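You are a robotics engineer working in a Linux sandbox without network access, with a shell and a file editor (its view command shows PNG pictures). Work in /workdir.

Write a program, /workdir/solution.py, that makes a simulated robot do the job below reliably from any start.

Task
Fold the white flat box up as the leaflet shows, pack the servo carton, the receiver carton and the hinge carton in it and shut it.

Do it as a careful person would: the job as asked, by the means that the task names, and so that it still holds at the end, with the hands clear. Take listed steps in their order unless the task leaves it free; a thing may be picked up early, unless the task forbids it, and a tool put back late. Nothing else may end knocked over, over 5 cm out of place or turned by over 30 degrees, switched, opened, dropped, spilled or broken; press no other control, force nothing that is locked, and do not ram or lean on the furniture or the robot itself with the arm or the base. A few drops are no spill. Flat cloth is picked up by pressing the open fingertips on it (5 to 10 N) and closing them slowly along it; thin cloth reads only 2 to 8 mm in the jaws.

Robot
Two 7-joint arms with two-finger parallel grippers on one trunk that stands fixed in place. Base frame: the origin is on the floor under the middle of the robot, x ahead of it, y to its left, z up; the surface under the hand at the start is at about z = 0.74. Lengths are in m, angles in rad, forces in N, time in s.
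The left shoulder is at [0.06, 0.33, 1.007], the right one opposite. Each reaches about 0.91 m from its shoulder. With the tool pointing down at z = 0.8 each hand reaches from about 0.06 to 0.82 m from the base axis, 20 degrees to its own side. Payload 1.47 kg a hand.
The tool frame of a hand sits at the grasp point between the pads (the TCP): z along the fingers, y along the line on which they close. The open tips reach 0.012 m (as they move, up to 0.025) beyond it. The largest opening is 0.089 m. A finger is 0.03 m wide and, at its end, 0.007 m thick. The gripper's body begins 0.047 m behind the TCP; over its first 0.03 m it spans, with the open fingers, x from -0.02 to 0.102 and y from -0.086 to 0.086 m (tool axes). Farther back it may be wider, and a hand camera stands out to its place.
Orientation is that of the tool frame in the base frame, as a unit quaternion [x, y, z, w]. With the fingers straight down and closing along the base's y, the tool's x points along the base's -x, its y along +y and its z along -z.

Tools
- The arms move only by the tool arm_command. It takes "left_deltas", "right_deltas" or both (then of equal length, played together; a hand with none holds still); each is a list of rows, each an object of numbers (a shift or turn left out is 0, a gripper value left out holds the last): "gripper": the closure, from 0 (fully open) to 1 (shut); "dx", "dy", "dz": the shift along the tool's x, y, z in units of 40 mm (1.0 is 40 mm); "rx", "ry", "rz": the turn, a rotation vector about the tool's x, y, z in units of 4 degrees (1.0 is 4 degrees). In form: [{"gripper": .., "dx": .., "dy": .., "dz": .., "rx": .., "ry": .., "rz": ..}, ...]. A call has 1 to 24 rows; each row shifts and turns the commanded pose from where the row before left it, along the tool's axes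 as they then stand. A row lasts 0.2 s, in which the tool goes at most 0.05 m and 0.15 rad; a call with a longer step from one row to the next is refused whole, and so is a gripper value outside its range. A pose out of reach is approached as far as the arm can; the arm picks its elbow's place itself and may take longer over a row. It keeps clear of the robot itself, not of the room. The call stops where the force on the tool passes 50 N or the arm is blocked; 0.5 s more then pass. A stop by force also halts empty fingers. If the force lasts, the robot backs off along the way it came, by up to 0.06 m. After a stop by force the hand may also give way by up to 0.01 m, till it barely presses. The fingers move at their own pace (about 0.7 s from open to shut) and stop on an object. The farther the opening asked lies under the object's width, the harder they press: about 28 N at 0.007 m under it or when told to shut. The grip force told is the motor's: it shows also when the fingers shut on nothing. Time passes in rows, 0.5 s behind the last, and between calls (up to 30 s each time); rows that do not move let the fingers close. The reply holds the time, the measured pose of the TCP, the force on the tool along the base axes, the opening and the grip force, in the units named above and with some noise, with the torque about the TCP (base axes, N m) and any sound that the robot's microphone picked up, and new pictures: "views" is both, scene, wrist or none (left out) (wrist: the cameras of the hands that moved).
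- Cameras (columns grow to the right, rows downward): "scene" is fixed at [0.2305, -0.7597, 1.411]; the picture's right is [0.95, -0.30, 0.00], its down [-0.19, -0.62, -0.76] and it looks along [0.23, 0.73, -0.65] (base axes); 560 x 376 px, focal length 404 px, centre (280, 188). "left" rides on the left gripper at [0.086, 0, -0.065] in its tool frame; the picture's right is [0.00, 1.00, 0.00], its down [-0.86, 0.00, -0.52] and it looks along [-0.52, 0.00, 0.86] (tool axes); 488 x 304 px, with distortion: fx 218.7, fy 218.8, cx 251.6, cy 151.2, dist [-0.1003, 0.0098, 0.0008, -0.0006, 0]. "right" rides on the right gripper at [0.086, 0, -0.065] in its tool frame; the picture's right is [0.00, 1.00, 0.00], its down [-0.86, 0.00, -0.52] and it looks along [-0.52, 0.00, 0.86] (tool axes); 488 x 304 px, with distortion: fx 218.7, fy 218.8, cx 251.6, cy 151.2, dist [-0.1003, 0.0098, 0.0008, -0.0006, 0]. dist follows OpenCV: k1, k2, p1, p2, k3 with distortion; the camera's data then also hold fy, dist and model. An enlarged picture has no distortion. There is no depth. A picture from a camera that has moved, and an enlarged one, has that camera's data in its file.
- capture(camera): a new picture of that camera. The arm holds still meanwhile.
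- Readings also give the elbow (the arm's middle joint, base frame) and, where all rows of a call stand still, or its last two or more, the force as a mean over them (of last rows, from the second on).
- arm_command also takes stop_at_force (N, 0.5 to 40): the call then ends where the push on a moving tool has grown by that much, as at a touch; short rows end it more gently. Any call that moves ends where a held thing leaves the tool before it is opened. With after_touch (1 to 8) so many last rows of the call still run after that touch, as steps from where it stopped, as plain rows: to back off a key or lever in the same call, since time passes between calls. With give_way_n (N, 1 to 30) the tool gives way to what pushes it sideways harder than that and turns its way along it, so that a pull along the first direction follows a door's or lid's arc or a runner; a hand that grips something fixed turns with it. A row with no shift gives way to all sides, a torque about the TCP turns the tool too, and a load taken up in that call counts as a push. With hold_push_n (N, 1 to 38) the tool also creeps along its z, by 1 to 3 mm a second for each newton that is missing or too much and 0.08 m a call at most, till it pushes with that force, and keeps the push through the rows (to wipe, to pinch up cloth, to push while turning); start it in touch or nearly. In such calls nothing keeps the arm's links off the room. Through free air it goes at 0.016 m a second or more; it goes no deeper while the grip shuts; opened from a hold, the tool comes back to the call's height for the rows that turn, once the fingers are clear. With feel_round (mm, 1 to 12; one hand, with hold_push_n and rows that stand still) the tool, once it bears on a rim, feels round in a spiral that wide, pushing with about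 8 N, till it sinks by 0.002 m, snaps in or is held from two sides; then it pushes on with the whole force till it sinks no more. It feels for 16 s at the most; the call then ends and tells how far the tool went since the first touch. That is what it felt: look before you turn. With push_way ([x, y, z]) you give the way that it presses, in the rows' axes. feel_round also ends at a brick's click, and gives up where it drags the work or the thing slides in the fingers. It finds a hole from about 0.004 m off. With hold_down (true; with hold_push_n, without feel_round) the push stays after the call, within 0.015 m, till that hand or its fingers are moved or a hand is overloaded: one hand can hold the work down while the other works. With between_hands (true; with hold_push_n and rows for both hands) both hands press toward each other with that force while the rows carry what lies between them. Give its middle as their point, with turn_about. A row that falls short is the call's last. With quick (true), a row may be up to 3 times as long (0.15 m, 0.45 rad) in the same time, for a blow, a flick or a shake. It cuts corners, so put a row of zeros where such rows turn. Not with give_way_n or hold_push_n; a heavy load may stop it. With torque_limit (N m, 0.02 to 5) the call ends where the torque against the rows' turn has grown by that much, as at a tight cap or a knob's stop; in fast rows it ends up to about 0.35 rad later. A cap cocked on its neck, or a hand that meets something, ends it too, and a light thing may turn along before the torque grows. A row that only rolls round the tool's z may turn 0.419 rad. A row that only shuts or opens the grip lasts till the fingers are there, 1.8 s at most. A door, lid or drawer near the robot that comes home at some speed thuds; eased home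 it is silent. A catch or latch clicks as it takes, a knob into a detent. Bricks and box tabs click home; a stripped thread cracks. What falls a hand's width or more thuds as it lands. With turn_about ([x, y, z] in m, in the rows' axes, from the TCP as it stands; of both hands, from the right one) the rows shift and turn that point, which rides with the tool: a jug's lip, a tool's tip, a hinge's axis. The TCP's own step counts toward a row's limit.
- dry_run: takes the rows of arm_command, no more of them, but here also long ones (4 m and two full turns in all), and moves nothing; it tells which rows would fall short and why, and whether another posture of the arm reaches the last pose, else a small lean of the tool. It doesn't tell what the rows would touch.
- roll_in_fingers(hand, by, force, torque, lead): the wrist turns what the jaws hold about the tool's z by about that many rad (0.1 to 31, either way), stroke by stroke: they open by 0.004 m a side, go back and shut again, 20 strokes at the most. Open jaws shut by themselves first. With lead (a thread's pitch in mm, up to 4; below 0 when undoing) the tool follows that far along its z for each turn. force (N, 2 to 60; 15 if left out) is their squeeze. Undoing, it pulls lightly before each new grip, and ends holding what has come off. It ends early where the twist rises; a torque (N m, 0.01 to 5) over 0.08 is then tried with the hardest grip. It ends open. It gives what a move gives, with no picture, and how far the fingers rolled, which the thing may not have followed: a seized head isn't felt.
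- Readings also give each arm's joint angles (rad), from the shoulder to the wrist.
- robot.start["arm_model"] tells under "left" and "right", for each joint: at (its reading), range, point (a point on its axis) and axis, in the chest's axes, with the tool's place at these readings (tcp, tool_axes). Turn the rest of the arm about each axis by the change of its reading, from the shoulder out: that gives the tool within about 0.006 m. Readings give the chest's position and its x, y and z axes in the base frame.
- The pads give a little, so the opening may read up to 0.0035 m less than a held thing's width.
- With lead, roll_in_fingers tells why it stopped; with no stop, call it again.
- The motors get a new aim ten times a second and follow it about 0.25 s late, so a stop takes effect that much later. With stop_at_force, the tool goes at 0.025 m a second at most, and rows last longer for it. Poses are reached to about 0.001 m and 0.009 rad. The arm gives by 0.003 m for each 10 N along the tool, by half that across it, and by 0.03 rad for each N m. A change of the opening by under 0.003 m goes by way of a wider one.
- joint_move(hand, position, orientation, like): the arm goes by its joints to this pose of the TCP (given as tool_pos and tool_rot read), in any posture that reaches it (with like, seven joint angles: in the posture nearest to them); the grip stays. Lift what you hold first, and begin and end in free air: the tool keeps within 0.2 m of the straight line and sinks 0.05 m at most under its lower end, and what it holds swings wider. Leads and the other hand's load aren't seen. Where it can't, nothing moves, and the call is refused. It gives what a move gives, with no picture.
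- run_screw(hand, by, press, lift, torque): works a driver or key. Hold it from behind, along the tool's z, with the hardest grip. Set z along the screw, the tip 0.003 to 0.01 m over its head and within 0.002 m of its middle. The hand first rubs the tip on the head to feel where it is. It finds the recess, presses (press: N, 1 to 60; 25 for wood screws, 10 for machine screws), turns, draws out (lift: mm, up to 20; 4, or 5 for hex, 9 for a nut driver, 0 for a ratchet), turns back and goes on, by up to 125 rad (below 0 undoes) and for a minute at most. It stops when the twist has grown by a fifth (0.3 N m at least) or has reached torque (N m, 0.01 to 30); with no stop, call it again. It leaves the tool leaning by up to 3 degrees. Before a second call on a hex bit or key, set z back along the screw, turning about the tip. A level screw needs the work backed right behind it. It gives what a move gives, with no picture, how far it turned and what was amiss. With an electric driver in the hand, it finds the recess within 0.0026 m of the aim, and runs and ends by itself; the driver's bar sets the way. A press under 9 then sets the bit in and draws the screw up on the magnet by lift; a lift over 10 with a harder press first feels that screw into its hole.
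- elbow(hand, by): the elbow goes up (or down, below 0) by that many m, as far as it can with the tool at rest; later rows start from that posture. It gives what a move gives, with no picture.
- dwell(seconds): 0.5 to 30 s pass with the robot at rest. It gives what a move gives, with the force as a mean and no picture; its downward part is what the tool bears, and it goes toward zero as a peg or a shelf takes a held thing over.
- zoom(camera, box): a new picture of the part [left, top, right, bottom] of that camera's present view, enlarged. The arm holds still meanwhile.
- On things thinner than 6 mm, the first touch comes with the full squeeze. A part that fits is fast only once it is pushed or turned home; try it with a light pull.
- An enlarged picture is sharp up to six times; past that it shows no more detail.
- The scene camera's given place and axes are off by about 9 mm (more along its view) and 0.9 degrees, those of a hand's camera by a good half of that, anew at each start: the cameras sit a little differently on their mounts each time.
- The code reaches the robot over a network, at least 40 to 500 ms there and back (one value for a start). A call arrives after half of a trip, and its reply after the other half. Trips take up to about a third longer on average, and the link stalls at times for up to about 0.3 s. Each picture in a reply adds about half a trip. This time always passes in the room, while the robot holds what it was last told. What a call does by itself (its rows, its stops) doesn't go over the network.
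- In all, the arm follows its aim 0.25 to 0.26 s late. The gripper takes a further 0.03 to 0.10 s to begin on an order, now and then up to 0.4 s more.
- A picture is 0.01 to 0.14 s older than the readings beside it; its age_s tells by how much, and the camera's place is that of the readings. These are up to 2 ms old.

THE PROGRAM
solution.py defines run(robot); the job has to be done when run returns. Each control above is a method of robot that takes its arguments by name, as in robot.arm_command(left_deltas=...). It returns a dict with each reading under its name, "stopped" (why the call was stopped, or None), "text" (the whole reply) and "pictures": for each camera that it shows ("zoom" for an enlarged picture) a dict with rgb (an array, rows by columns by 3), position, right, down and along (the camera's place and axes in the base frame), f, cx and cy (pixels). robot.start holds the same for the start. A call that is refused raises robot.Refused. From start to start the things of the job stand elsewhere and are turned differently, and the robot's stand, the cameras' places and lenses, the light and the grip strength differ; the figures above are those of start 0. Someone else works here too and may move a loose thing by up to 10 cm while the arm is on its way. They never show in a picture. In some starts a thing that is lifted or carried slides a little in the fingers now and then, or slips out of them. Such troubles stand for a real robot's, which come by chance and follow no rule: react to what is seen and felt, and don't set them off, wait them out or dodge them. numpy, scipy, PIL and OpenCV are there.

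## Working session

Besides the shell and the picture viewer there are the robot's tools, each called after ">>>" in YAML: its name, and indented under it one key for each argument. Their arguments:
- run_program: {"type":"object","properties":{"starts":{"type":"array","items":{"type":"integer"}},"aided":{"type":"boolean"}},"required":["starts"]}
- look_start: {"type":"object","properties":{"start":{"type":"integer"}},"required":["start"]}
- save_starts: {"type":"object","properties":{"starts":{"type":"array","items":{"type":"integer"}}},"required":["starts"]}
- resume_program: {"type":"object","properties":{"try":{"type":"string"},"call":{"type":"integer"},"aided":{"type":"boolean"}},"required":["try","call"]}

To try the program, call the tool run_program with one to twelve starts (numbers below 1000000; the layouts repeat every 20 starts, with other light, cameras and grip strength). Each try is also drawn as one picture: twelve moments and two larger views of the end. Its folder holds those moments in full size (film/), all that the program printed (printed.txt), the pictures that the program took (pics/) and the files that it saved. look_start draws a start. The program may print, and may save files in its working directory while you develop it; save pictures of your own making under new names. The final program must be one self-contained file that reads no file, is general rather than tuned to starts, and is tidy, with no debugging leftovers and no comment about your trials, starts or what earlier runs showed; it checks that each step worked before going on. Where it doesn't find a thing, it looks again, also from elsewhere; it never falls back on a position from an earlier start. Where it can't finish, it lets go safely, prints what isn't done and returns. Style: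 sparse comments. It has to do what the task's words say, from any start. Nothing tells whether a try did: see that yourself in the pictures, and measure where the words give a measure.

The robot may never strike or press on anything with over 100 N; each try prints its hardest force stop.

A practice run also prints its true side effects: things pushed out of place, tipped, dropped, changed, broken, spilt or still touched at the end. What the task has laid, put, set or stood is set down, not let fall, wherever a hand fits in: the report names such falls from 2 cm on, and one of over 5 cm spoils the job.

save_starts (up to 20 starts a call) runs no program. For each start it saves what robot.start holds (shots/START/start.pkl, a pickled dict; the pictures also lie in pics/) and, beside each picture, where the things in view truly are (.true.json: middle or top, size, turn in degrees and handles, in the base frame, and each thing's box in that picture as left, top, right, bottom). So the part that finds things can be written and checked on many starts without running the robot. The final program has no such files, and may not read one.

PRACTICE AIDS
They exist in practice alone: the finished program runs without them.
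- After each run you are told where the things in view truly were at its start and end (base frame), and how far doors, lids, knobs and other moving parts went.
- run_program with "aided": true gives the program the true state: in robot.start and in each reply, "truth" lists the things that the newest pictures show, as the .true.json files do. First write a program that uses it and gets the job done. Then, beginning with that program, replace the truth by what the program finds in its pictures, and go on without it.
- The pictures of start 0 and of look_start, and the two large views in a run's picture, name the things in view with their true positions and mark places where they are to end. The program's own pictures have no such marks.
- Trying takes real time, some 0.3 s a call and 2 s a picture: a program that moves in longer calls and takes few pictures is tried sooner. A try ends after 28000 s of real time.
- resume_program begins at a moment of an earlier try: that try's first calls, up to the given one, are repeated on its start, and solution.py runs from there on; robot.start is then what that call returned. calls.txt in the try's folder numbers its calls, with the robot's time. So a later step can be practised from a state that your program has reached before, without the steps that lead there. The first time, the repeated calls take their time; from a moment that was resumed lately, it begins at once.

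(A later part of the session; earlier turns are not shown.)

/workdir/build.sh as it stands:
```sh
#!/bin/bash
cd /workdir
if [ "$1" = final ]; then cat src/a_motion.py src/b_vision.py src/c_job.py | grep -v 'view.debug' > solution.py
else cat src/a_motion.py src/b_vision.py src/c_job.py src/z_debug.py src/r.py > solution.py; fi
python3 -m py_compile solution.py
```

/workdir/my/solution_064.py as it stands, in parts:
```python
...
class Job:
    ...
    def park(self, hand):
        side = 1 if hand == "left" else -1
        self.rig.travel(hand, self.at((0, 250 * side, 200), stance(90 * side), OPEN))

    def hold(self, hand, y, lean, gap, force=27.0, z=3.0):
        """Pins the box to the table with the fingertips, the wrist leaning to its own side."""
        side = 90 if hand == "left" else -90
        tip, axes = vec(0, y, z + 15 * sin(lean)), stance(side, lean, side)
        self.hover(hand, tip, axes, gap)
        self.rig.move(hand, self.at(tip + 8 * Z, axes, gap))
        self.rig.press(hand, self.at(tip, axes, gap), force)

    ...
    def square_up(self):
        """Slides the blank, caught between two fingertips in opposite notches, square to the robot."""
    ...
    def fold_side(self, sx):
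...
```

View /workdir/runs/064_start1603/film.png

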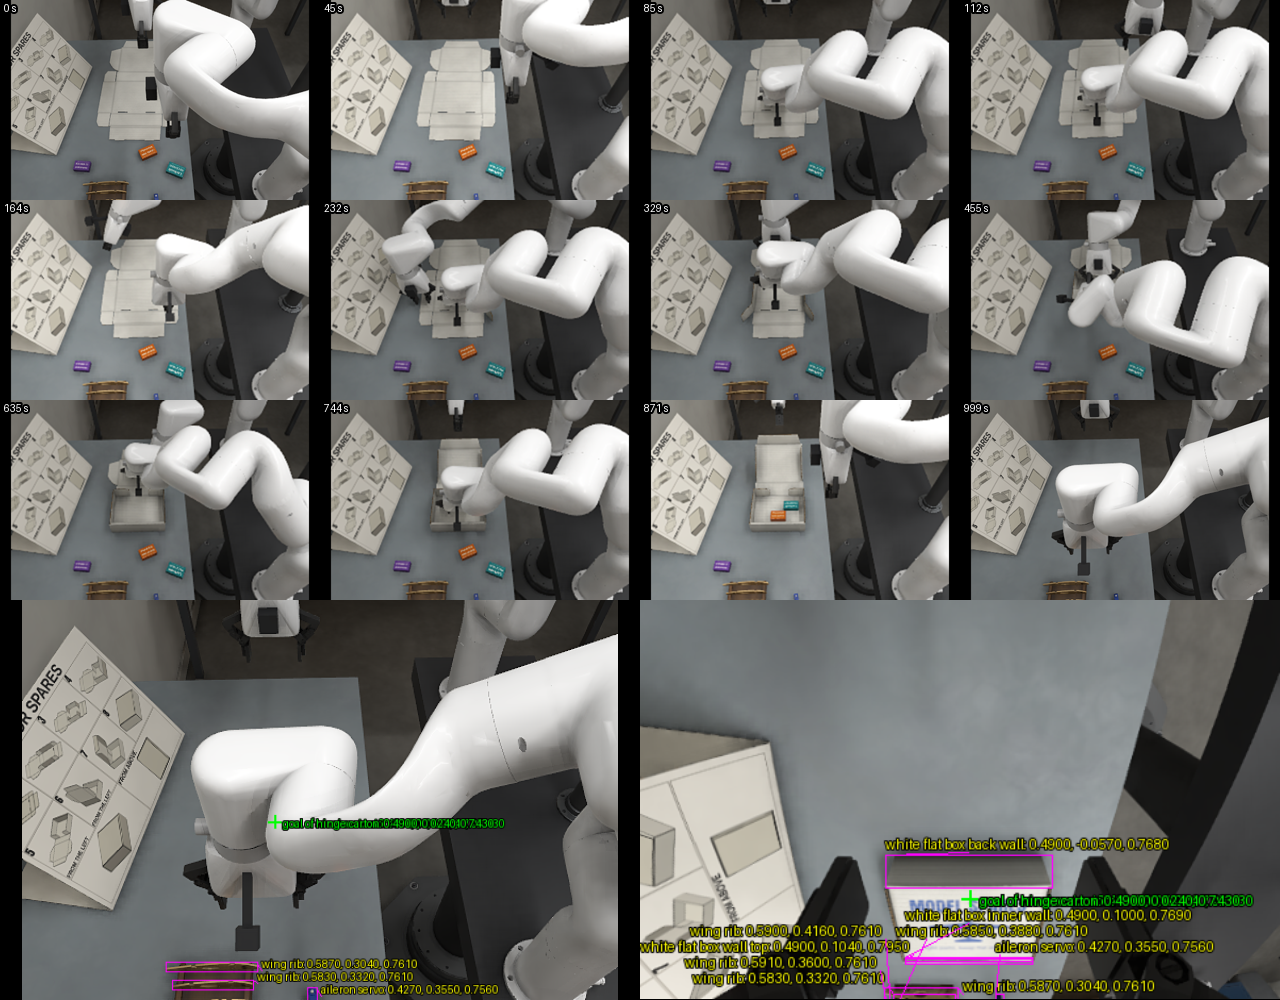

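```bash
cd /workdir && sed -n 20,100p runs/064_start1603/calls.txt | tr '\n' ';' ; echo; echo; cat src/z_debug.py
```

```text
20 44.7 s joint_move;21 45.1 s capture;22 47.2 s arm_command;23 54.3 s joint_move;24 56.6 s arm_command;25 58.8 s joint_move;26 59.1 s capture;27 59.8 s capture;28 62.0 s arm_command;29 64.0 s arm_command;30 68.5 s arm_command;31 69.8 s arm_command;32 71.8 s arm_command;33 72.2 s capture;34 73.6 s arm_command;35 75.7 s joint_move;36 77.4 s arm_command;37 79.0 s joint_move;38 79.4 s capture;39 81.3 s arm_command;40 83.4 s arm_command;41 85.5 s arm_command;42 87.4 s arm_command;43 89.0 s arm_command;44 91.8 s joint_move;45 92.2 s capture;46 94.4 s arm_command;47 96.4 s arm_command;48 98.2 s arm_command;49 101.3 s arm_command;50 102.9 s arm_command;51 104.2 s arm_command;52 105.8 s arm_command;53 107.9 s arm_command;54 111.7 s arm_command;55 113.2 s arm_command;56 115.3 s arm_command;57 118.4 s arm_command;58 120.0 s arm_command;59 126.5 s joint_move;60 126.9 s capture;61 129.5 s arm_command;62 135.5 s joint_move;63 135.9 s capture;64 138.0 s arm_command;65 144.3 s joint_move;66 145.9 s arm_command;67 150.5 s joint_move;68 150.9 s capture;69 151.6 s capture;70 153.8 s arm_command;71 155.8 s arm_command;72 160.3 s arm_command;73 161.9 s arm_command;74 163.9 s arm_command;75 164.3 s capture;76 165.7 s arm_command;77 167.9 s joint_move;78 169.6 s arm_command;79 171.3 s joint_move;80 171.7 s capture;81 173.9 s arm_command;82 176.0 s arm_command;83 178.1 s arm_command;84 179.8 s arm_command;85 181.5 s arm_command;86 184.4 s joint_move;87 184.9 s capture;88 187.1 s arm_command;89 189.0 s arm_command;90 192.1 s arm_command;91 196.2 s arm_command;92 198.7 s arm_command;93 199.0 s capture;94 203.2 s arm_command;95 206.7 s arm_command;96 211.7 s arm_command;97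 213.6 s arm_command;98 217.5 s dwell;99 220.2 s arm_command;100 222.0 s arm_command;


# ---------------- debugging only
import builtins, time, pickle
np.set_printoptions(suppress=True, precision=1, linewidth=200)
_log = open('log.txt', 'w')
def print(*a, **k):
    builtins.print(*a, **k, file=_log); _log.flush()
def truth(rep):
    return {t['name'].replace('white flat box ', '').replace('white flat ', ''): t for t in rep.get('truth', [])}
def ang(rep):
    T = truth(rep)
    return ' '.join(f"{''.join(w[0] for w in n.split())}={t['now']:.0f}" for n, t in sorted(T.items()) if 'now' in t and abs(t['now']) > 0.6) + (f" box {T['box']['centre']} {(T['box']['yaw'])%360-180} tilt {T['box']['tilt']}" if 'box' in T else '')
STRICT = False
class Spy:
    def __init__(s, robot):
        s.r = robot; s.start = robot.start; s.Refused = robot.Refused; s.n = 0; s.last = robot.start
    def __getattr__(s, name):
        f = getattr(s.r, name)
        def call(**k):
            try: rep = f(**k)
            except s.Refused as e:
                print('   REFUSED', name, str(e)[:200]); raise
            s.n += 1; s.last = rep
            ex = [l[:190] for l in rep['text'].split('\n') if 'click' in l or 'sound' in l or not l.startswith(('left_', 'right_', 'chest', 'time_s', 'left joints', 'right joints', 'stops so far')) and 'as much as was asked' not in l]
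            if ex and name in ('arm_command', 'joint_move', 'dwell'): 
                print('   NOTE', s.n, ex)
                if STRICT and any('limit' in l or 'out of reach' in l for l in ex): raise Failed(ex[0][:80])
            return rep
        return call
def zoom_at(robot, cam, pic, P, half):
    d = np.array(P) / 1000 - pic['position']; z = d @ pic['along']
    u = pic['cx'] + pic['f'] * (d @ pic['right']) / z; v = pic['cy'] + pic['f'] * (d @ pic['down']) / z
    w = pic['f'] * half / 1000 / z; H, W = (376, 560) if cam == 'scene' else (304, 488); h = w * H / W
    return robot.zoom(camera=cam, box=[int(max(0, u - w)), int(max(0, v - h)), int(min(W, u + w)), int(min(H, v + h))])

import sys
JOB = []
_seen = {}
def note(hand=None, tag=''):
    if not JOB: return
    j = JOB[0]; rig = j.rig; B = j.box.axes
    f = sys._getframe(1)
    while f.f_back and not (isinstance(f.f_locals.get('self'), Job) or f.f_code.co_name == 'run'): f = f.f_back
    s = f'[{rig.robot.n}] {f.f_code.co_name}:{f.f_lineno - f.f_code.co_firstlineno} {tag}'
    if hand:
        p = rig.pose(hand); fmt = lambda v: '(' + ','.join(f'{x:.1f}' for x in v) + ')'
        s += f" {hand[0]} {fmt(B.T @ (p.tip - j.box.origin))} g{p.gap:.0f} F{fmt(B.T @ rig.force(hand))}"
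    T = truth(rig.robot.last)
    now = {''.join(w[0] for w in n.split()): f"{t['now']:.0f}".replace('-0', '0') for n, t in sorted(T.items()) if 'now' in t}
    if 'box' in T: b = T['box']; now['box'] = f"{b['centre'][0]*1000:.0f},{b['centre'][1]*1000:.0f},{b['yaw']%360-180:.0f}"; now['tilt'] = f"{b['tilt']:.0f}"
    s += ' ' + ' '.join(f'{k}={v}' for k, v in now.items() if _seen.get(k, '0') != v); _seen.update(now)
    print(s)
_feel = Rig.feel
def _feel2(self, hand, *a, **k):
    F = _feel(self, hand, *a, **k); note(hand); return F
Rig.feel = _feel2
_jump = Rig.jump
def _jump2(self, hand, *a, **k):
    _jump(self, hand, *a, **k); note(None, 'jump ' + hand[0])
Rig.jump = _jump2
ABB={'fw':'front','wt':'top','iw':'inner','bw':'back','l':'lid','lf':'flap','ls':('side',1),'rs':('side',-1),'llw':('wing',1),'rlw':('wing',-1),'lfe':('ear',1,1),'lbe':('ear',1,-1),'rfe':('ear',-1,1),'rbe':('ear',-1,-1)}
def _tags():
    f = sys._getframe(2); tags = []
    while f and f.f_code.co_name not in ('run', 'attempt'): tags.append(f.f_code.co_name); f = f.f_back
    return '/'.join(t for t in tags[::-1] if t not in ('look', 'hover', 'fold_until', 'overbend', 'step2', 'track', 'raise_panel') and t[0] != '_')
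_init = Job.__init__
def _init2(self, robot):
    _init(self, Spy(robot)); JOB.append(self)
Job.__init__ = _init2
_N = [0]
_look = Eyes.look
def _look2(self, hand):
    v = _look(self, hand); note(None, 'look %d' % _N[0]); _N[0] += 1
    with open('looks.pkl', 'ab') as o:
        pickle.dump(dict(tag=_tags(), call=self.robot.n, hand=hand, reply=self.robot.last, seen=dict(_seen), prior=self.box.state, slack=dict(self.box.slack),
                         mounts={h: m.copy() for h, m in self.mounts.items()}, tables=dict(self.tables), edge=JOB[0].table_edge, packed=[vars(c) for c in JOB[0].packed]), o)
    return v
Eyes.look = _look2
_fit = Eyes.fit
def _fit2(self, views, *a, **k):
    q = _fit(self, views, *a, **k); b = self.box; T = truth(self.robot.last)
    e = ' err ' + str(b.state[:3] - (T['box']['centre'][0] * 1000, T['box']['centre'][1] * 1000, T['box']['yaw'] % 360 - 180)) if 'box' in T else ''
    print(f'   FIT {_tags()} q{q:.2f} {b.state[:3]}{e}', ' '.join(f'{a}~{b.bend[p]:.0f}' + (f'({b.bend[p] - float(_seen[a]):+.0f})' if a in _seen else '') for a, p in ABB.items() if b.slack[p] > 1 and self.doubt[p] < 3))
    return q
Eyes.fit = _fit2
_fc = Eyes.find_carton
def _fc2(self, view, name, *a):
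    c = _fc(self, view, name, *a); t = truth(self.robot.last).get(name + ' carton')
    print('   CARTON', name, c and (c.centre, round(c.yaw), c.size), t and (t['centre'], t['yaw'], t['tilt']))
    return c
Eyes.find_carton = _fc2
_att = Job.attempt
def _att2(self, step):
    def step2():
        try: return step()
        except self.troubles as e:
            import traceback; print(traceback.format_exc(limit=-4)); builtins.print('TROUBLE', self.rig.robot.n, str(e)[:150]); self.rig.robot.capture(camera='scene'); raise
    _att(self, step2); note(None, 'STAGE DONE')
Job.attempt = _att2
_run = run
def run(robot):
    try: _run(robot)
    finally: builtins.print(_seen, 'calls', JOB[0].rig.robot.n, open('log.txt').read().splitlines()[-1][:200])
def restore(robot, run, call):
    j = Job(robot); L = []
    with open(f'/workdir/runs/{run}/looks.pkl', 'rb') as f, suppress(EOFError):
        while True: L.append(pickle.load(f))
    l = next((l for l in L if l['call'] > call), L[-1])
    j.box.state = l['prior']; j.box.slack = l['slack']; j.eyes.mounts = l['mounts']; j.eyes.tables = l['tables']; j.table_edge = l['edge']; j.packed = [Carton(**c) for c in l.get('packed', [])]
    return j
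_es = View.end_shift
def _es2(self, *a):
    r = _es(self, *a); print('   ENDSHIFT', round(float(r), 1)); return r
View.end_shift = _es2
_rows = Rig.rows
def _rows2(self, hand, poses):
    last = self.aim[hand]
    for p in poses:
        if 0.05 < abs(p.gap - last.gap) < 3.2: note(None, f'SMALLGAP {last.gap:.1f}->{p.gap:.1f}')
        last = p
    return _rows(self, hand, poses)
Rig.rows = _rows2
```

View /workdir/runs/064_start2108/film.png

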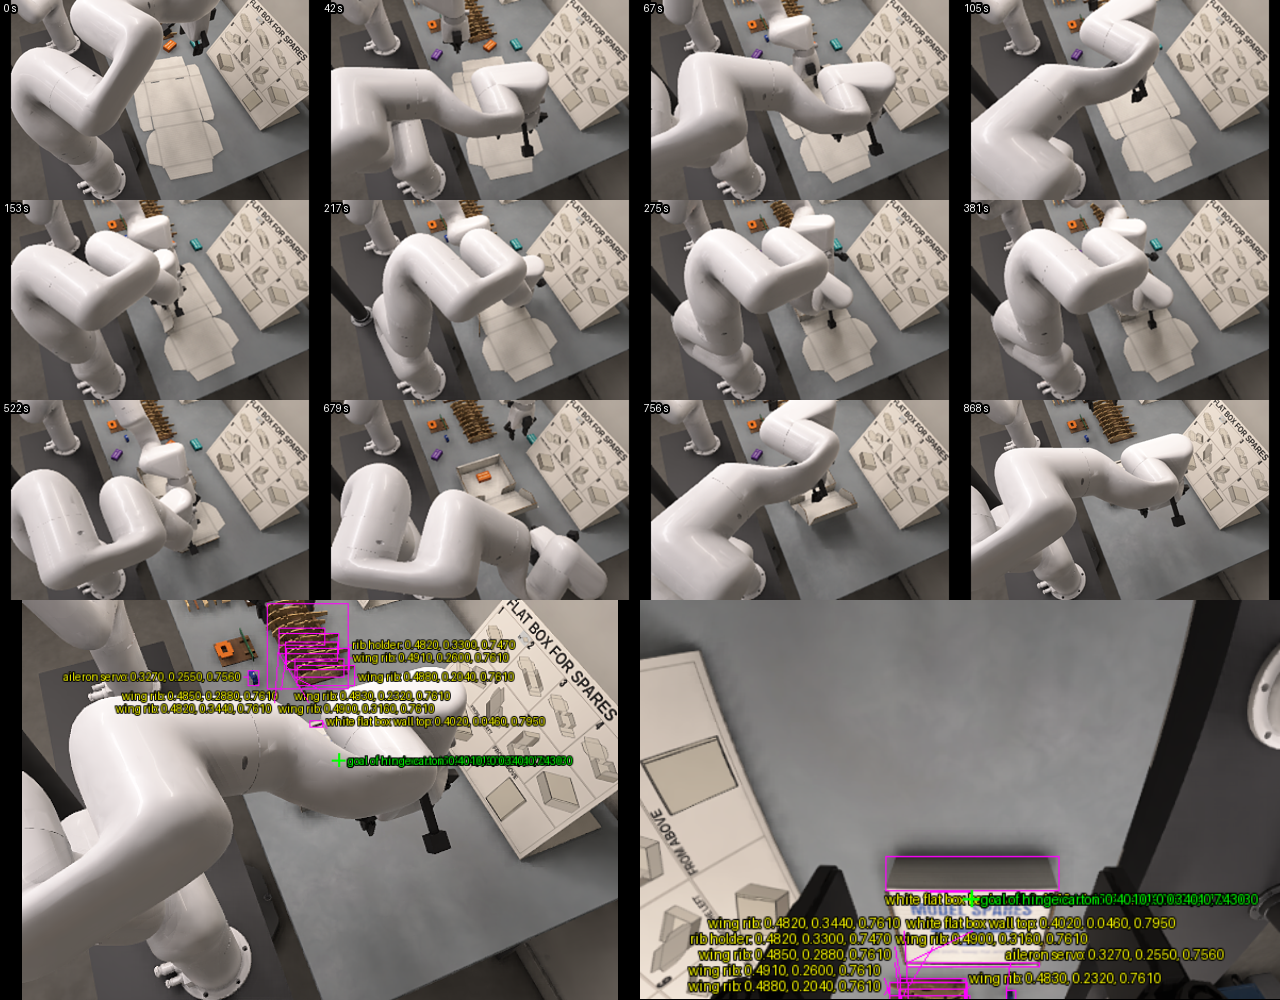

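```bash
cd /workdir && sed -n 20,80p runs/064_start2108/calls.txt | tr '\n' ';' ; cat > src/r.py <<'EOF'
_st = Job.stages
Job.stages = lambda self: _st(self)[:2]
def _fs(self):
    if self.box.bend["side", -1] < 10:
        self.square_up()
    self.park("right")
    self.hold("left", 45, 22, 50)
    self.fold_side(-1)
Job.fold_sides = _fs
EOF
./build.sh
```

```text
20 34.6 s joint_move;21 34.7 s capture;22 35.7 s arm_command;23 41.5 s joint_move;24 42.9 s arm_command;25 44.6 s joint_move;26 44.7 s capture;27 44.9 s capture;28 46.8 s arm_command;29 48.4 s arm_command;30 51.7 s arm_command;31 55.1 s arm_command;32 56.1 s arm_command;33 57.7 s arm_command;34 57.8 s capture;35 59.2 s arm_command;36 61.2 s joint_move;37 62.0 s arm_command;38 63.2 s joint_move;39 63.3 s capture;40 64.8 s arm_command;41 66.6 s arm_command;42 68.4 s arm_command;43 70.0 s arm_command;44 71.3 s arm_command;45 73.2 s joint_move;46 73.3 s capture;47 75.1 s arm_command;48 76.7 s arm_command;49 79.0 s arm_command;50 80.2 s arm_command;51 82.0 s arm_command;52 84.8 s arm_command;53 86.0 s arm_command;54 87.8 s arm_command;55 90.6 s arm_command;56 91.9 s arm_command;57 98.0 s joint_move;58 98.1 s capture;59 99.6 s arm_command;60 105.5 s joint_move;61 105.6 s capture;62 111.0 s joint_move;63 111.8 s arm_command;64 117.6 s joint_move;65 117.7 s capture;66 119.2 s arm_command;67 121.5 s arm_command;68 123.4 s arm_command;69 124.9 s arm_command;70 126.2 s arm_command;71 128.2 s joint_move;72 128.2 s capture;73 129.9 s arm_command;74 131.5 s arm_command;75 134.3 s arm_command;76 135.7 s arm_command;77 139.5 s arm_command;78 141.7 s arm_command;79 141.8 s capture;80 145.5 s arm_command;
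```

>>> run_program:
  starts: [1603,2108]
  aided: true

```text
start 1603: the program ran to its end; ended at 132 s after 62 calls; force stops 0; side effects: parcel is still touched; picture: runs/065_start1603/film.png
truly, at the start (base frame, m): white flat box middle [0.496, -0.049, 0.741], turned 178.0 degrees; servo carton middle [0.454, 0.197, 0.75], turned -156.0 degrees; white flat box inside top [0.496, -0.051, 0.743], turned 178.0 degrees; receiver carton middle [0.362, 0.263, 0.749], turned -24.0 degrees; hinge carton middle [0.672, 0.241, 0.749], turned -6.0 degrees; white flat box right side middle [0.373, -0.045, 0.741], turned to 0.0 degrees (shut 90.0, open 0.0); white flat box back wall middle [0.493, -0.158, 0.741], turned to -0.0 degrees (shut 90.0, open 0.0); white flat box right back ear middle [0.37, -0.153, 0.741], turned to 0.0 degrees (shut 90.0, open 0.0); white flat box front wall middle [0.5, 0.059, 0.741], turned to -0.0 degrees (shut 90.0, open 0.0); aileron servo middle [0.427, 0.355, 0.756], turned -82.0 degrees; white flat box right front ear middle [0.377, 0.062, 0.741], turned to -0.0 degrees (shut 90.0, open 0.0); white flat box left side middle [0.619, -0.054, 0.741], turned to 0.0 degrees (shut 90.0, open 0.0); white flat box wall top middle [0.501, 0.089, 0.741], turned to -0.0 degrees (shut 90.0, open 0.0); white flat box left back ear middle [0.616, -0.161, 0.741], turned to 0.0 degrees (shut 90.0, open 0.0); white flat box inner wall middle [0.502, 0.118, 0.741], turned to -0.0 degrees (shut 90.0, open 0.0); white flat box lid middle [0.489, -0.261, 0.741], turned to 0.0 degrees (shut 90.0, open 0.0)
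truly, at the end (base frame, m): white flat box middle [0.494, -0.059, 0.741], turned -180.0 degrees; servo carton middle [0.454, 0.197, 0.75], turned -156.0 degrees; white flat box inside top [0.494, -0.06, 0.743], turned -180.0 degrees; receiver carton middle [0.362, 0.263, 0.749], turned -24.0 degrees; hinge carton middle [0.672, 0.241, 0.749], turned -6.0 degrees; white flat box front wall middle [0.493, 0.05, 0.742], turned to 0.1 degrees (shut 90.0, open 0.0); white flat box wall top middle [0.493, 0.079, 0.742], turned to -0.0 degrees (shut 90.0, open 0.0); white flat box right side middle [0.397, -0.059, 0.768], turned to 90.4 degrees (shut 90.0, open 0.0); white flat box right back ear middle [0.383, -0.163, 0.768], turned to -32.4 degrees (shut 90.0, open 0.0); white flat box inner wall middle [0.492, 0.109, 0.742], turned to -0.0 degrees (shut 90.0, open 0.0); white flat box right front ear middle [0.381, 0.043, 0.768], turned to -32.4 degrees (shut 90.0, open 0.0); white flat box left side middle [0.617, -0.058, 0.742], turned to 0.2 degrees (shut 90.0, open 0.0); white flat box left front ear middle [0.616, 0.05, 0.742], turned to 0.1 degrees (shut 90.0, open 0.0); white flat box back wall middle [0.495, -0.167, 0.742], turned to 0.0 degrees (shut 90.0, open 0.0); white flat box right lid wing middle [0.383, -0.274, 0.742], turned to 0.0 degrees (shut 90.0, open 0.0); white flat box left back ear middle [0.618, -0.165, 0.742], turned to 0.2 degrees (shut 90.0, open 0.0)
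truly, parts that move: white flat box right side turns from 90 (shut) to 0 (open) degrees: 0 at the start, 0 to 156.3 on the way, 90.4 at the end; white flat box back wall turns from 90 (shut) to 0 (open) degrees: -0 at the start, -0 to 0.1 on the way, 0 at the end; white flat box right back ear turns from 90 (shut) to 0 (open) degrees: 0 at the start, -63.3 to 0 on the way, -32.4 at the end; white flat box front wall turns from 90 (shut) to 0 (open) degrees: -0 at the start, -0 to 0.2 on the way, 0.1 at the end; white flat box right front ear turns from 90 (shut) to 0 (open) degrees: -0 at the start, -63.3 to 0.1 on the way, -32.4 at the end; white flat box left side turns from 90 (shut) to 0 (open) degrees: 0 at the start, 0 to 0.2 on the way, 0.2 at the end; white flat box wall top turns from 90 (shut) to 0 (open) degrees: -0 at the start, -0 to -0 on the way, -0 at the end; white flat box left back ear turns from 90 (shut) to 0 (open) degrees: 0 at the start, 0 to 0.2 on the way, 0.2 at the end
{'bw': '0', 'fw': '0', 'iw': '0', 'lbe': '0', 'lfe': '0', 'ls': '0', 'l': '0', 'rbe': '-32', 'rfe': '-32', 'rs': '90', 'wt': '0', 'box': '494,-59,0', 'tilt': '0', 'lf': '0', 'rlw': '0', 'llw': '0'} calls 62 The box is folded, packed and shut.

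start 2108: the program ran to its end; ended at 167 s after 90 calls; force stops 1, the hardest at 50 N; side effects: parcel is still touched; picture: runs/065_start2108/film.png
truly, at the start (base frame, m): white flat box middle [0.4, -0.097, 0.741], turned 169.0 degrees; servo carton middle [0.497, 0.142, 0.75], turned 27.0 degrees; white flat box inside top [0.4, -0.099, 0.743], turned 169.0 degrees; receiver carton middle [0.613, 0.105, 0.749], turned 91.0 degrees; hinge carton middle [0.256, 0.183, 0.749], turned -137.0 degrees; white flat box left side middle [0.521, -0.121, 0.741], turned to 0.0 degrees (shut 90.0, open 0.0); white flat box front wall middle [0.421, 0.009, 0.741], turned to -0.0 degrees (shut 90.0, open 0.0); wing rib middle [0.483, 0.232, 0.761], turned -90.0 degrees; aileron servo middle [0.327, 0.255, 0.756], turned -82.0 degrees; wing rib middle [0.491, 0.26, 0.761], turned -90.0 degrees; wing rib middle [0.488, 0.204, 0.761], turned -90.0 degrees; white flat box left front ear middle [0.542, -0.016, 0.741], turned to -0.0 degrees (shut 90.0, open 0.0); wing rib middle [0.485, 0.288, 0.761], turned -90.0 degrees; white flat box back wall middle [0.379, -0.204, 0.741], turned to -0.0 degrees (shut 90.0, open 0.0); white flat box wall top middle [0.427, 0.038, 0.741], turned to -0.0 degrees (shut 90.0, open 0.0); wing rib middle [0.49, 0.316, 0.761], turned -90.0 degrees
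truly, at the end (base frame, m): white flat box middle [0.412, -0.115, 0.741], turned -178.0 degrees; white flat box inside top [0.412, -0.117, 0.743], turned -178.0 degrees; receiver carton middle [0.613, 0.105, 0.749], turned 91.0 degrees; hinge carton middle [0.256, 0.183, 0.749], turned -137.0 degrees; white flat box front wall middle [0.409, -0.007, 0.742], turned to 0.1 degrees (shut 90.0, open 0.0); white flat box wall top middle [0.408, 0.023, 0.742], turned to -0.0 degrees (shut 90.0, open 0.0); white flat box right side middle [0.315, -0.118, 0.768], turned to 87.8 degrees (shut 90.0, open 0.0); white flat box inner wall middle [0.407, 0.053, 0.742], turned to 0.0 degrees (shut 90.0, open 0.0); white flat box right front ear middle [0.3, -0.013, 0.768], turned to -23.9 degrees (shut 90.0, open 0.0); white flat box right back ear middle [0.306, -0.223, 0.768], turned to -23.9 degrees (shut 90.0, open 0.0); white flat box left front ear middle [0.532, -0.004, 0.742], turned to 0.1 degrees (shut 90.0, open 0.0); white flat box left side middle [0.535, -0.111, 0.742], turned to 0.2 degrees (shut 90.0, open 0.0); white flat box back wall middle [0.415, -0.223, 0.742], turned to 0.0 degrees (shut 90.0, open 0.0); white flat box right lid wing middle [0.306, -0.333, 0.742], turned to 0.0 degrees (shut 90.0, open 0.0); white flat box left back ear middle [0.538, -0.219, 0.742], turned to 0.2 degrees (shut 90.0, open 0.0); white flat box lid middle [0.418, -0.326, 0.742], turned to -0.1 degrees (shut 90.0, open 0.0)
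truly, parts that move: white flat box left side turns from 90 (shut) to 0 (open) degrees: 0 at the start, 0 to 0.2 on the way, 0.2 at the end; white flat box front wall turns from 90 (shut) to 0 (open) degrees: -0 at the start, -0 to 0.2 on the way, 0.1 at the end; white flat box left front ear turns from 90 (shut) to 0 (open) degrees: -0 at the start, -0 to 0.2 on the way, 0.1 at the end; white flat box back wall turns from 90 (shut) to 0 (open) degrees: -0 at the start, -0 to 0.1 on the way, 0 at the end; white flat box wall top turns from 90 (shut) to 0 (open) degrees: -0 at the start, -0 to -0 on the way, -0 at the end; white flat box left back ear turns from 90 (shut) to 0 (open) degrees: 0 at the start, 0 to 0.2 on the way, 0.2 at the end; white flat box inner wall turns from 90 (shut) to 0 (open) degrees: -0 at the start, -0 to -0 on the way, 0 at the end; white flat box right front ear turns from 90 (shut) to 0 (open) degrees: -0 at the start, -50 to 0.1 on the way, -23.9 at the end
TROUBLE 49 an arm was stopped: stopped in row 8 (left hand): the force on the tool passed its limit at 50 N (the readings are from after the stop); the commanded
{'bw': '0', 'fw': '0', 'iw': '0', 'lbe': '0', 'lfe': '0', 'ls': '0', 'rfe': '-24', 'wt': '0', 'box': '412,-115,2', 'tilt': '0', 'l': '0', 'rbe': '-24', 'rlw': '0', 'rs': '88', 'llw': '0', 'lf': '0'} calls 90 The box is folded, packed and shut.
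```

```bash
cd /workdir && grep -n -A60 "FIT.*hold" runs/065_start2108/log.txt | cut -c1-200 | head -75; echo ======; grep -A24 "FIT.*hold" runs/065_start1603/log.txt | cut -c1-200
```

```text
39:   FIT hold q0.96 [ 401.7 -114.5   -0.4] err [ 0.7  0.5 -0.4] 
40-[41] hold:6  l (0.8,43.9,8.6) g51 F(-0.1,-0.4,8.7) 
41-[42] hold:6  l (0.2,43.8,8.4) g51 F(-1.5,-2.2,21.5) 
42-[43] hold:6  l (-0.1,43.7,8.1) g52 F(-0.6,-0.8,27.9) 
43-[45] get_under:3 jump r 
44-[46] look:1 look 13 
45-   FIT fold_side/get_under q0.75 [ 400.1 -113.8   -0.4] err [-0.9  1.2 -0.4] 
46-[48] catch_edge:10  r (-137.4,33.5,3.0) g41 F(-4.2,-5.1,14.2) 
47-   NOTE 49 ['stopped in row 8 (left hand): the force on the tool passed its limit at 50 N (the readings are from after the stop); the commanded pose is now the measured one']
48-Traceback (most recent call last):
49-  File "solution.py", line 1376, in _feel2
50-    F = _feel(self, hand, *a, **k); note(hand); return F
51-  File "solution.py", line 181, in feel
52-    self.move(hand, *poses, stride=stride, still=3)
53-    ~~~~~~~~~^^^^^^^^^^^^^^^^^^^^^^^^^^^^^^^^^^^^^^
54-  File "solution.py", line 168, in move
55-    self.play({hand: path + [path[-1]] * still})
56-    ~~~~~~~~~^^^^^^^^^^^^^^^^^^^^^^^^^^^^^^^^^^^
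57-  File "solution.py", line 144, in play
58-    raise Failed(f"an arm was stopped: {stopped}")
59-<run_path>.Failed: an arm was stopped: stopped in row 8 (left hand): the force on the tool passed its limit at 50 N (the readings are from after the stop); the commanded pose is now the measured on
60-
61-Trying again: an arm was stopped: stopped in row 8 (left hand): the force on the tool passed its limit at 50 N (the readings are from after the stop); the commanded pose is now the measured one.
62-[58] overview:1 jump r box=403,-116,1
63-[59] overview:2 look 14 
64-   FIT find_box q0.97 [ 403.3 -115.7    0.3] err [ 0.3  0.3 -0.7] 
65-[61] overview:1 jump l 
66-[62] overview:2 look 15 
67-   CARTON servo (array([500. , 142.2, 750. ]), 28, (56, 36, 20)) ([0.497, 0.142, 0.75], 27.0, 0)
68-   CARTON receiver (array([617. , 103.5, 749. ]), 96, (58, 36, 18)) ([0.613, 0.105, 0.749], 91.0, 0)
69-   CARTON hinge (array([256.3, 183. , 749. ]), 43, (52, 32, 18)) ([0.256, 0.183, 0.749], -137.0, 0)
70-[63] park:2 jump r 
71-[65] hover:2 jump l 
72-[66] look:1 look 16 
73:   FIT hold q0.96 [ 404.1 -115.4    0.2] err [ 1.1  0.6 -0.8] 
74-[68] hold:6  l (-0.1,45.2,8.6) g51 F(-0.8,1.8,9.5) box=404,-116,1
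75-[69] hold:6  l (-1.1,45.1,7.9) g51 F(-2.1,-0.3,22.1) box=403,-116,1
76-[70] hold:6  l (-1.6,45.0,8.0) g51 F(-1.7,-0.6,25.0) 
77-[72] get_under:3 jump r box=404,-116,1
78-[73] look:1 look 17 
79-   FIT fold_side/get_under q0.75 [ 402.8 -115.     0.2] err [-1.2  1.  -0.8] 
80-[75] catch_edge:10  r (-136.5,32.6,3.5) g41 F(-3.2,-3.1,10.4) 
81-[76] catch_edge:18  r (-123.6,32.6,3.2) g42 F(-12.4,-0.8,6.0) box=407,-115,1
82-[77] catch_edge:18  r (-120.2,31.7,4.4) g42 F(-10.6,1.0,-0.1) rs=1 box=411,-115,2
83-[78] catch_edge:28  r (-102.3,31.7,42.2) g42 F(-8.8,-1.0,3.7) rs=47 box=412,-115,2
84-[80] look:1 look 18 rs=20
85-   FIT fold_side/get_under q0.98 [ 411.3 -114.2    1.2] err [-0.7  0.8 -0.8] rs~20(-0)
86-[83] raise_panel:17  r (-39.5,-34.5,28.4) g41 F(-7.7,-5.3,14.4) rbe=-24 rfe=-25 rs=146
87-[84] raise_panel:23  r (-37.3,-34.6,25.6) g41 F(-7.7,-3.3,12.7) rbe=-42 rfe=-42 rs=151
88-[89] hover:2 jump r rbe=-24 rfe=-24 rs=88
89-[90] look:1 look 19 
90-   FIT fold_side/inspect q0.93 [ 411.3 -114.7    1.4] err [-0.7  0.3 -0.6] rs~88(+0) rfe~-23(+1) rbe~-24(+0)
91-[90] _att2:5 STAGE DONE 
92-The box is folded, packed and shut.
======
   FIT hold q0.77 [487.5 -60.1  -0.2] err [ 0.5 -1.1 -0.2] 
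[40] hold:6  l (0.8,44.7,8.7) g51 F(0.1,-1.3,6.8) 
[41] hold:6  l (0.5,44.3,8.3) g52 F(-1.5,-1.4,21.0) 
[42] hold:6  l (0.3,44.3,8.2) g53 F(-2.6,0.0,27.6) 
[44] get_under:3 jump r 
[45] look:1 look 13 
   FIT fold_side/get_under q0.75 [487.  -59.6  -0.1] err [ 0.  -0.6 -0.1] 
[47] catch_edge:10  r (-136.6,31.7,3.5) g40 F(-1.1,-1.0,3.2) 
[48] catch_edge:18  r (-123.5,31.4,4.3) g42 F(-9.4,0.3,-0.2) rs=1 box=492,-59,0
[49] catch_edge:18  r (-122.4,31.7,3.7) g42 F(-11.0,-0.6,0.8) rs=0
[50] catch_edge:28  r (-103.9,31.7,42.4) g42 F(-9.9,-1.4,4.8) rs=48 box=494,-59,0
[52] look:1 look 14 rs=21
   FIT fold_side/get_under q0.99 [493.5 -57.9   0.2] err [-0.5  1.1  0.2] rs~20(-1)
[55] raise_panel:17  r (-40.6,-34.6,29.5) g42 F(-8.2,-2.2,12.1) rbe=-22 rfe=-22 rs=145
[56] raise_panel:23  r (-37.2,-34.6,24.2) g42 F(-8.4,-2.7,14.3) rbe=-51 rfe=-51 rs=153
[61] hover:2 jump r rbe=-32 rfe=-32 rs=90
[62] look:1 look 15 
   FIT fold_side/inspect q0.90 [493.6 -59.5   0.4] err [-0.4 -0.5  0.4] rs~90(+0) rfe~-32(-0) rbe~-33(-1)
[62] _att2:5 STAGE DONE 
The box is folded, packed and shut.
```

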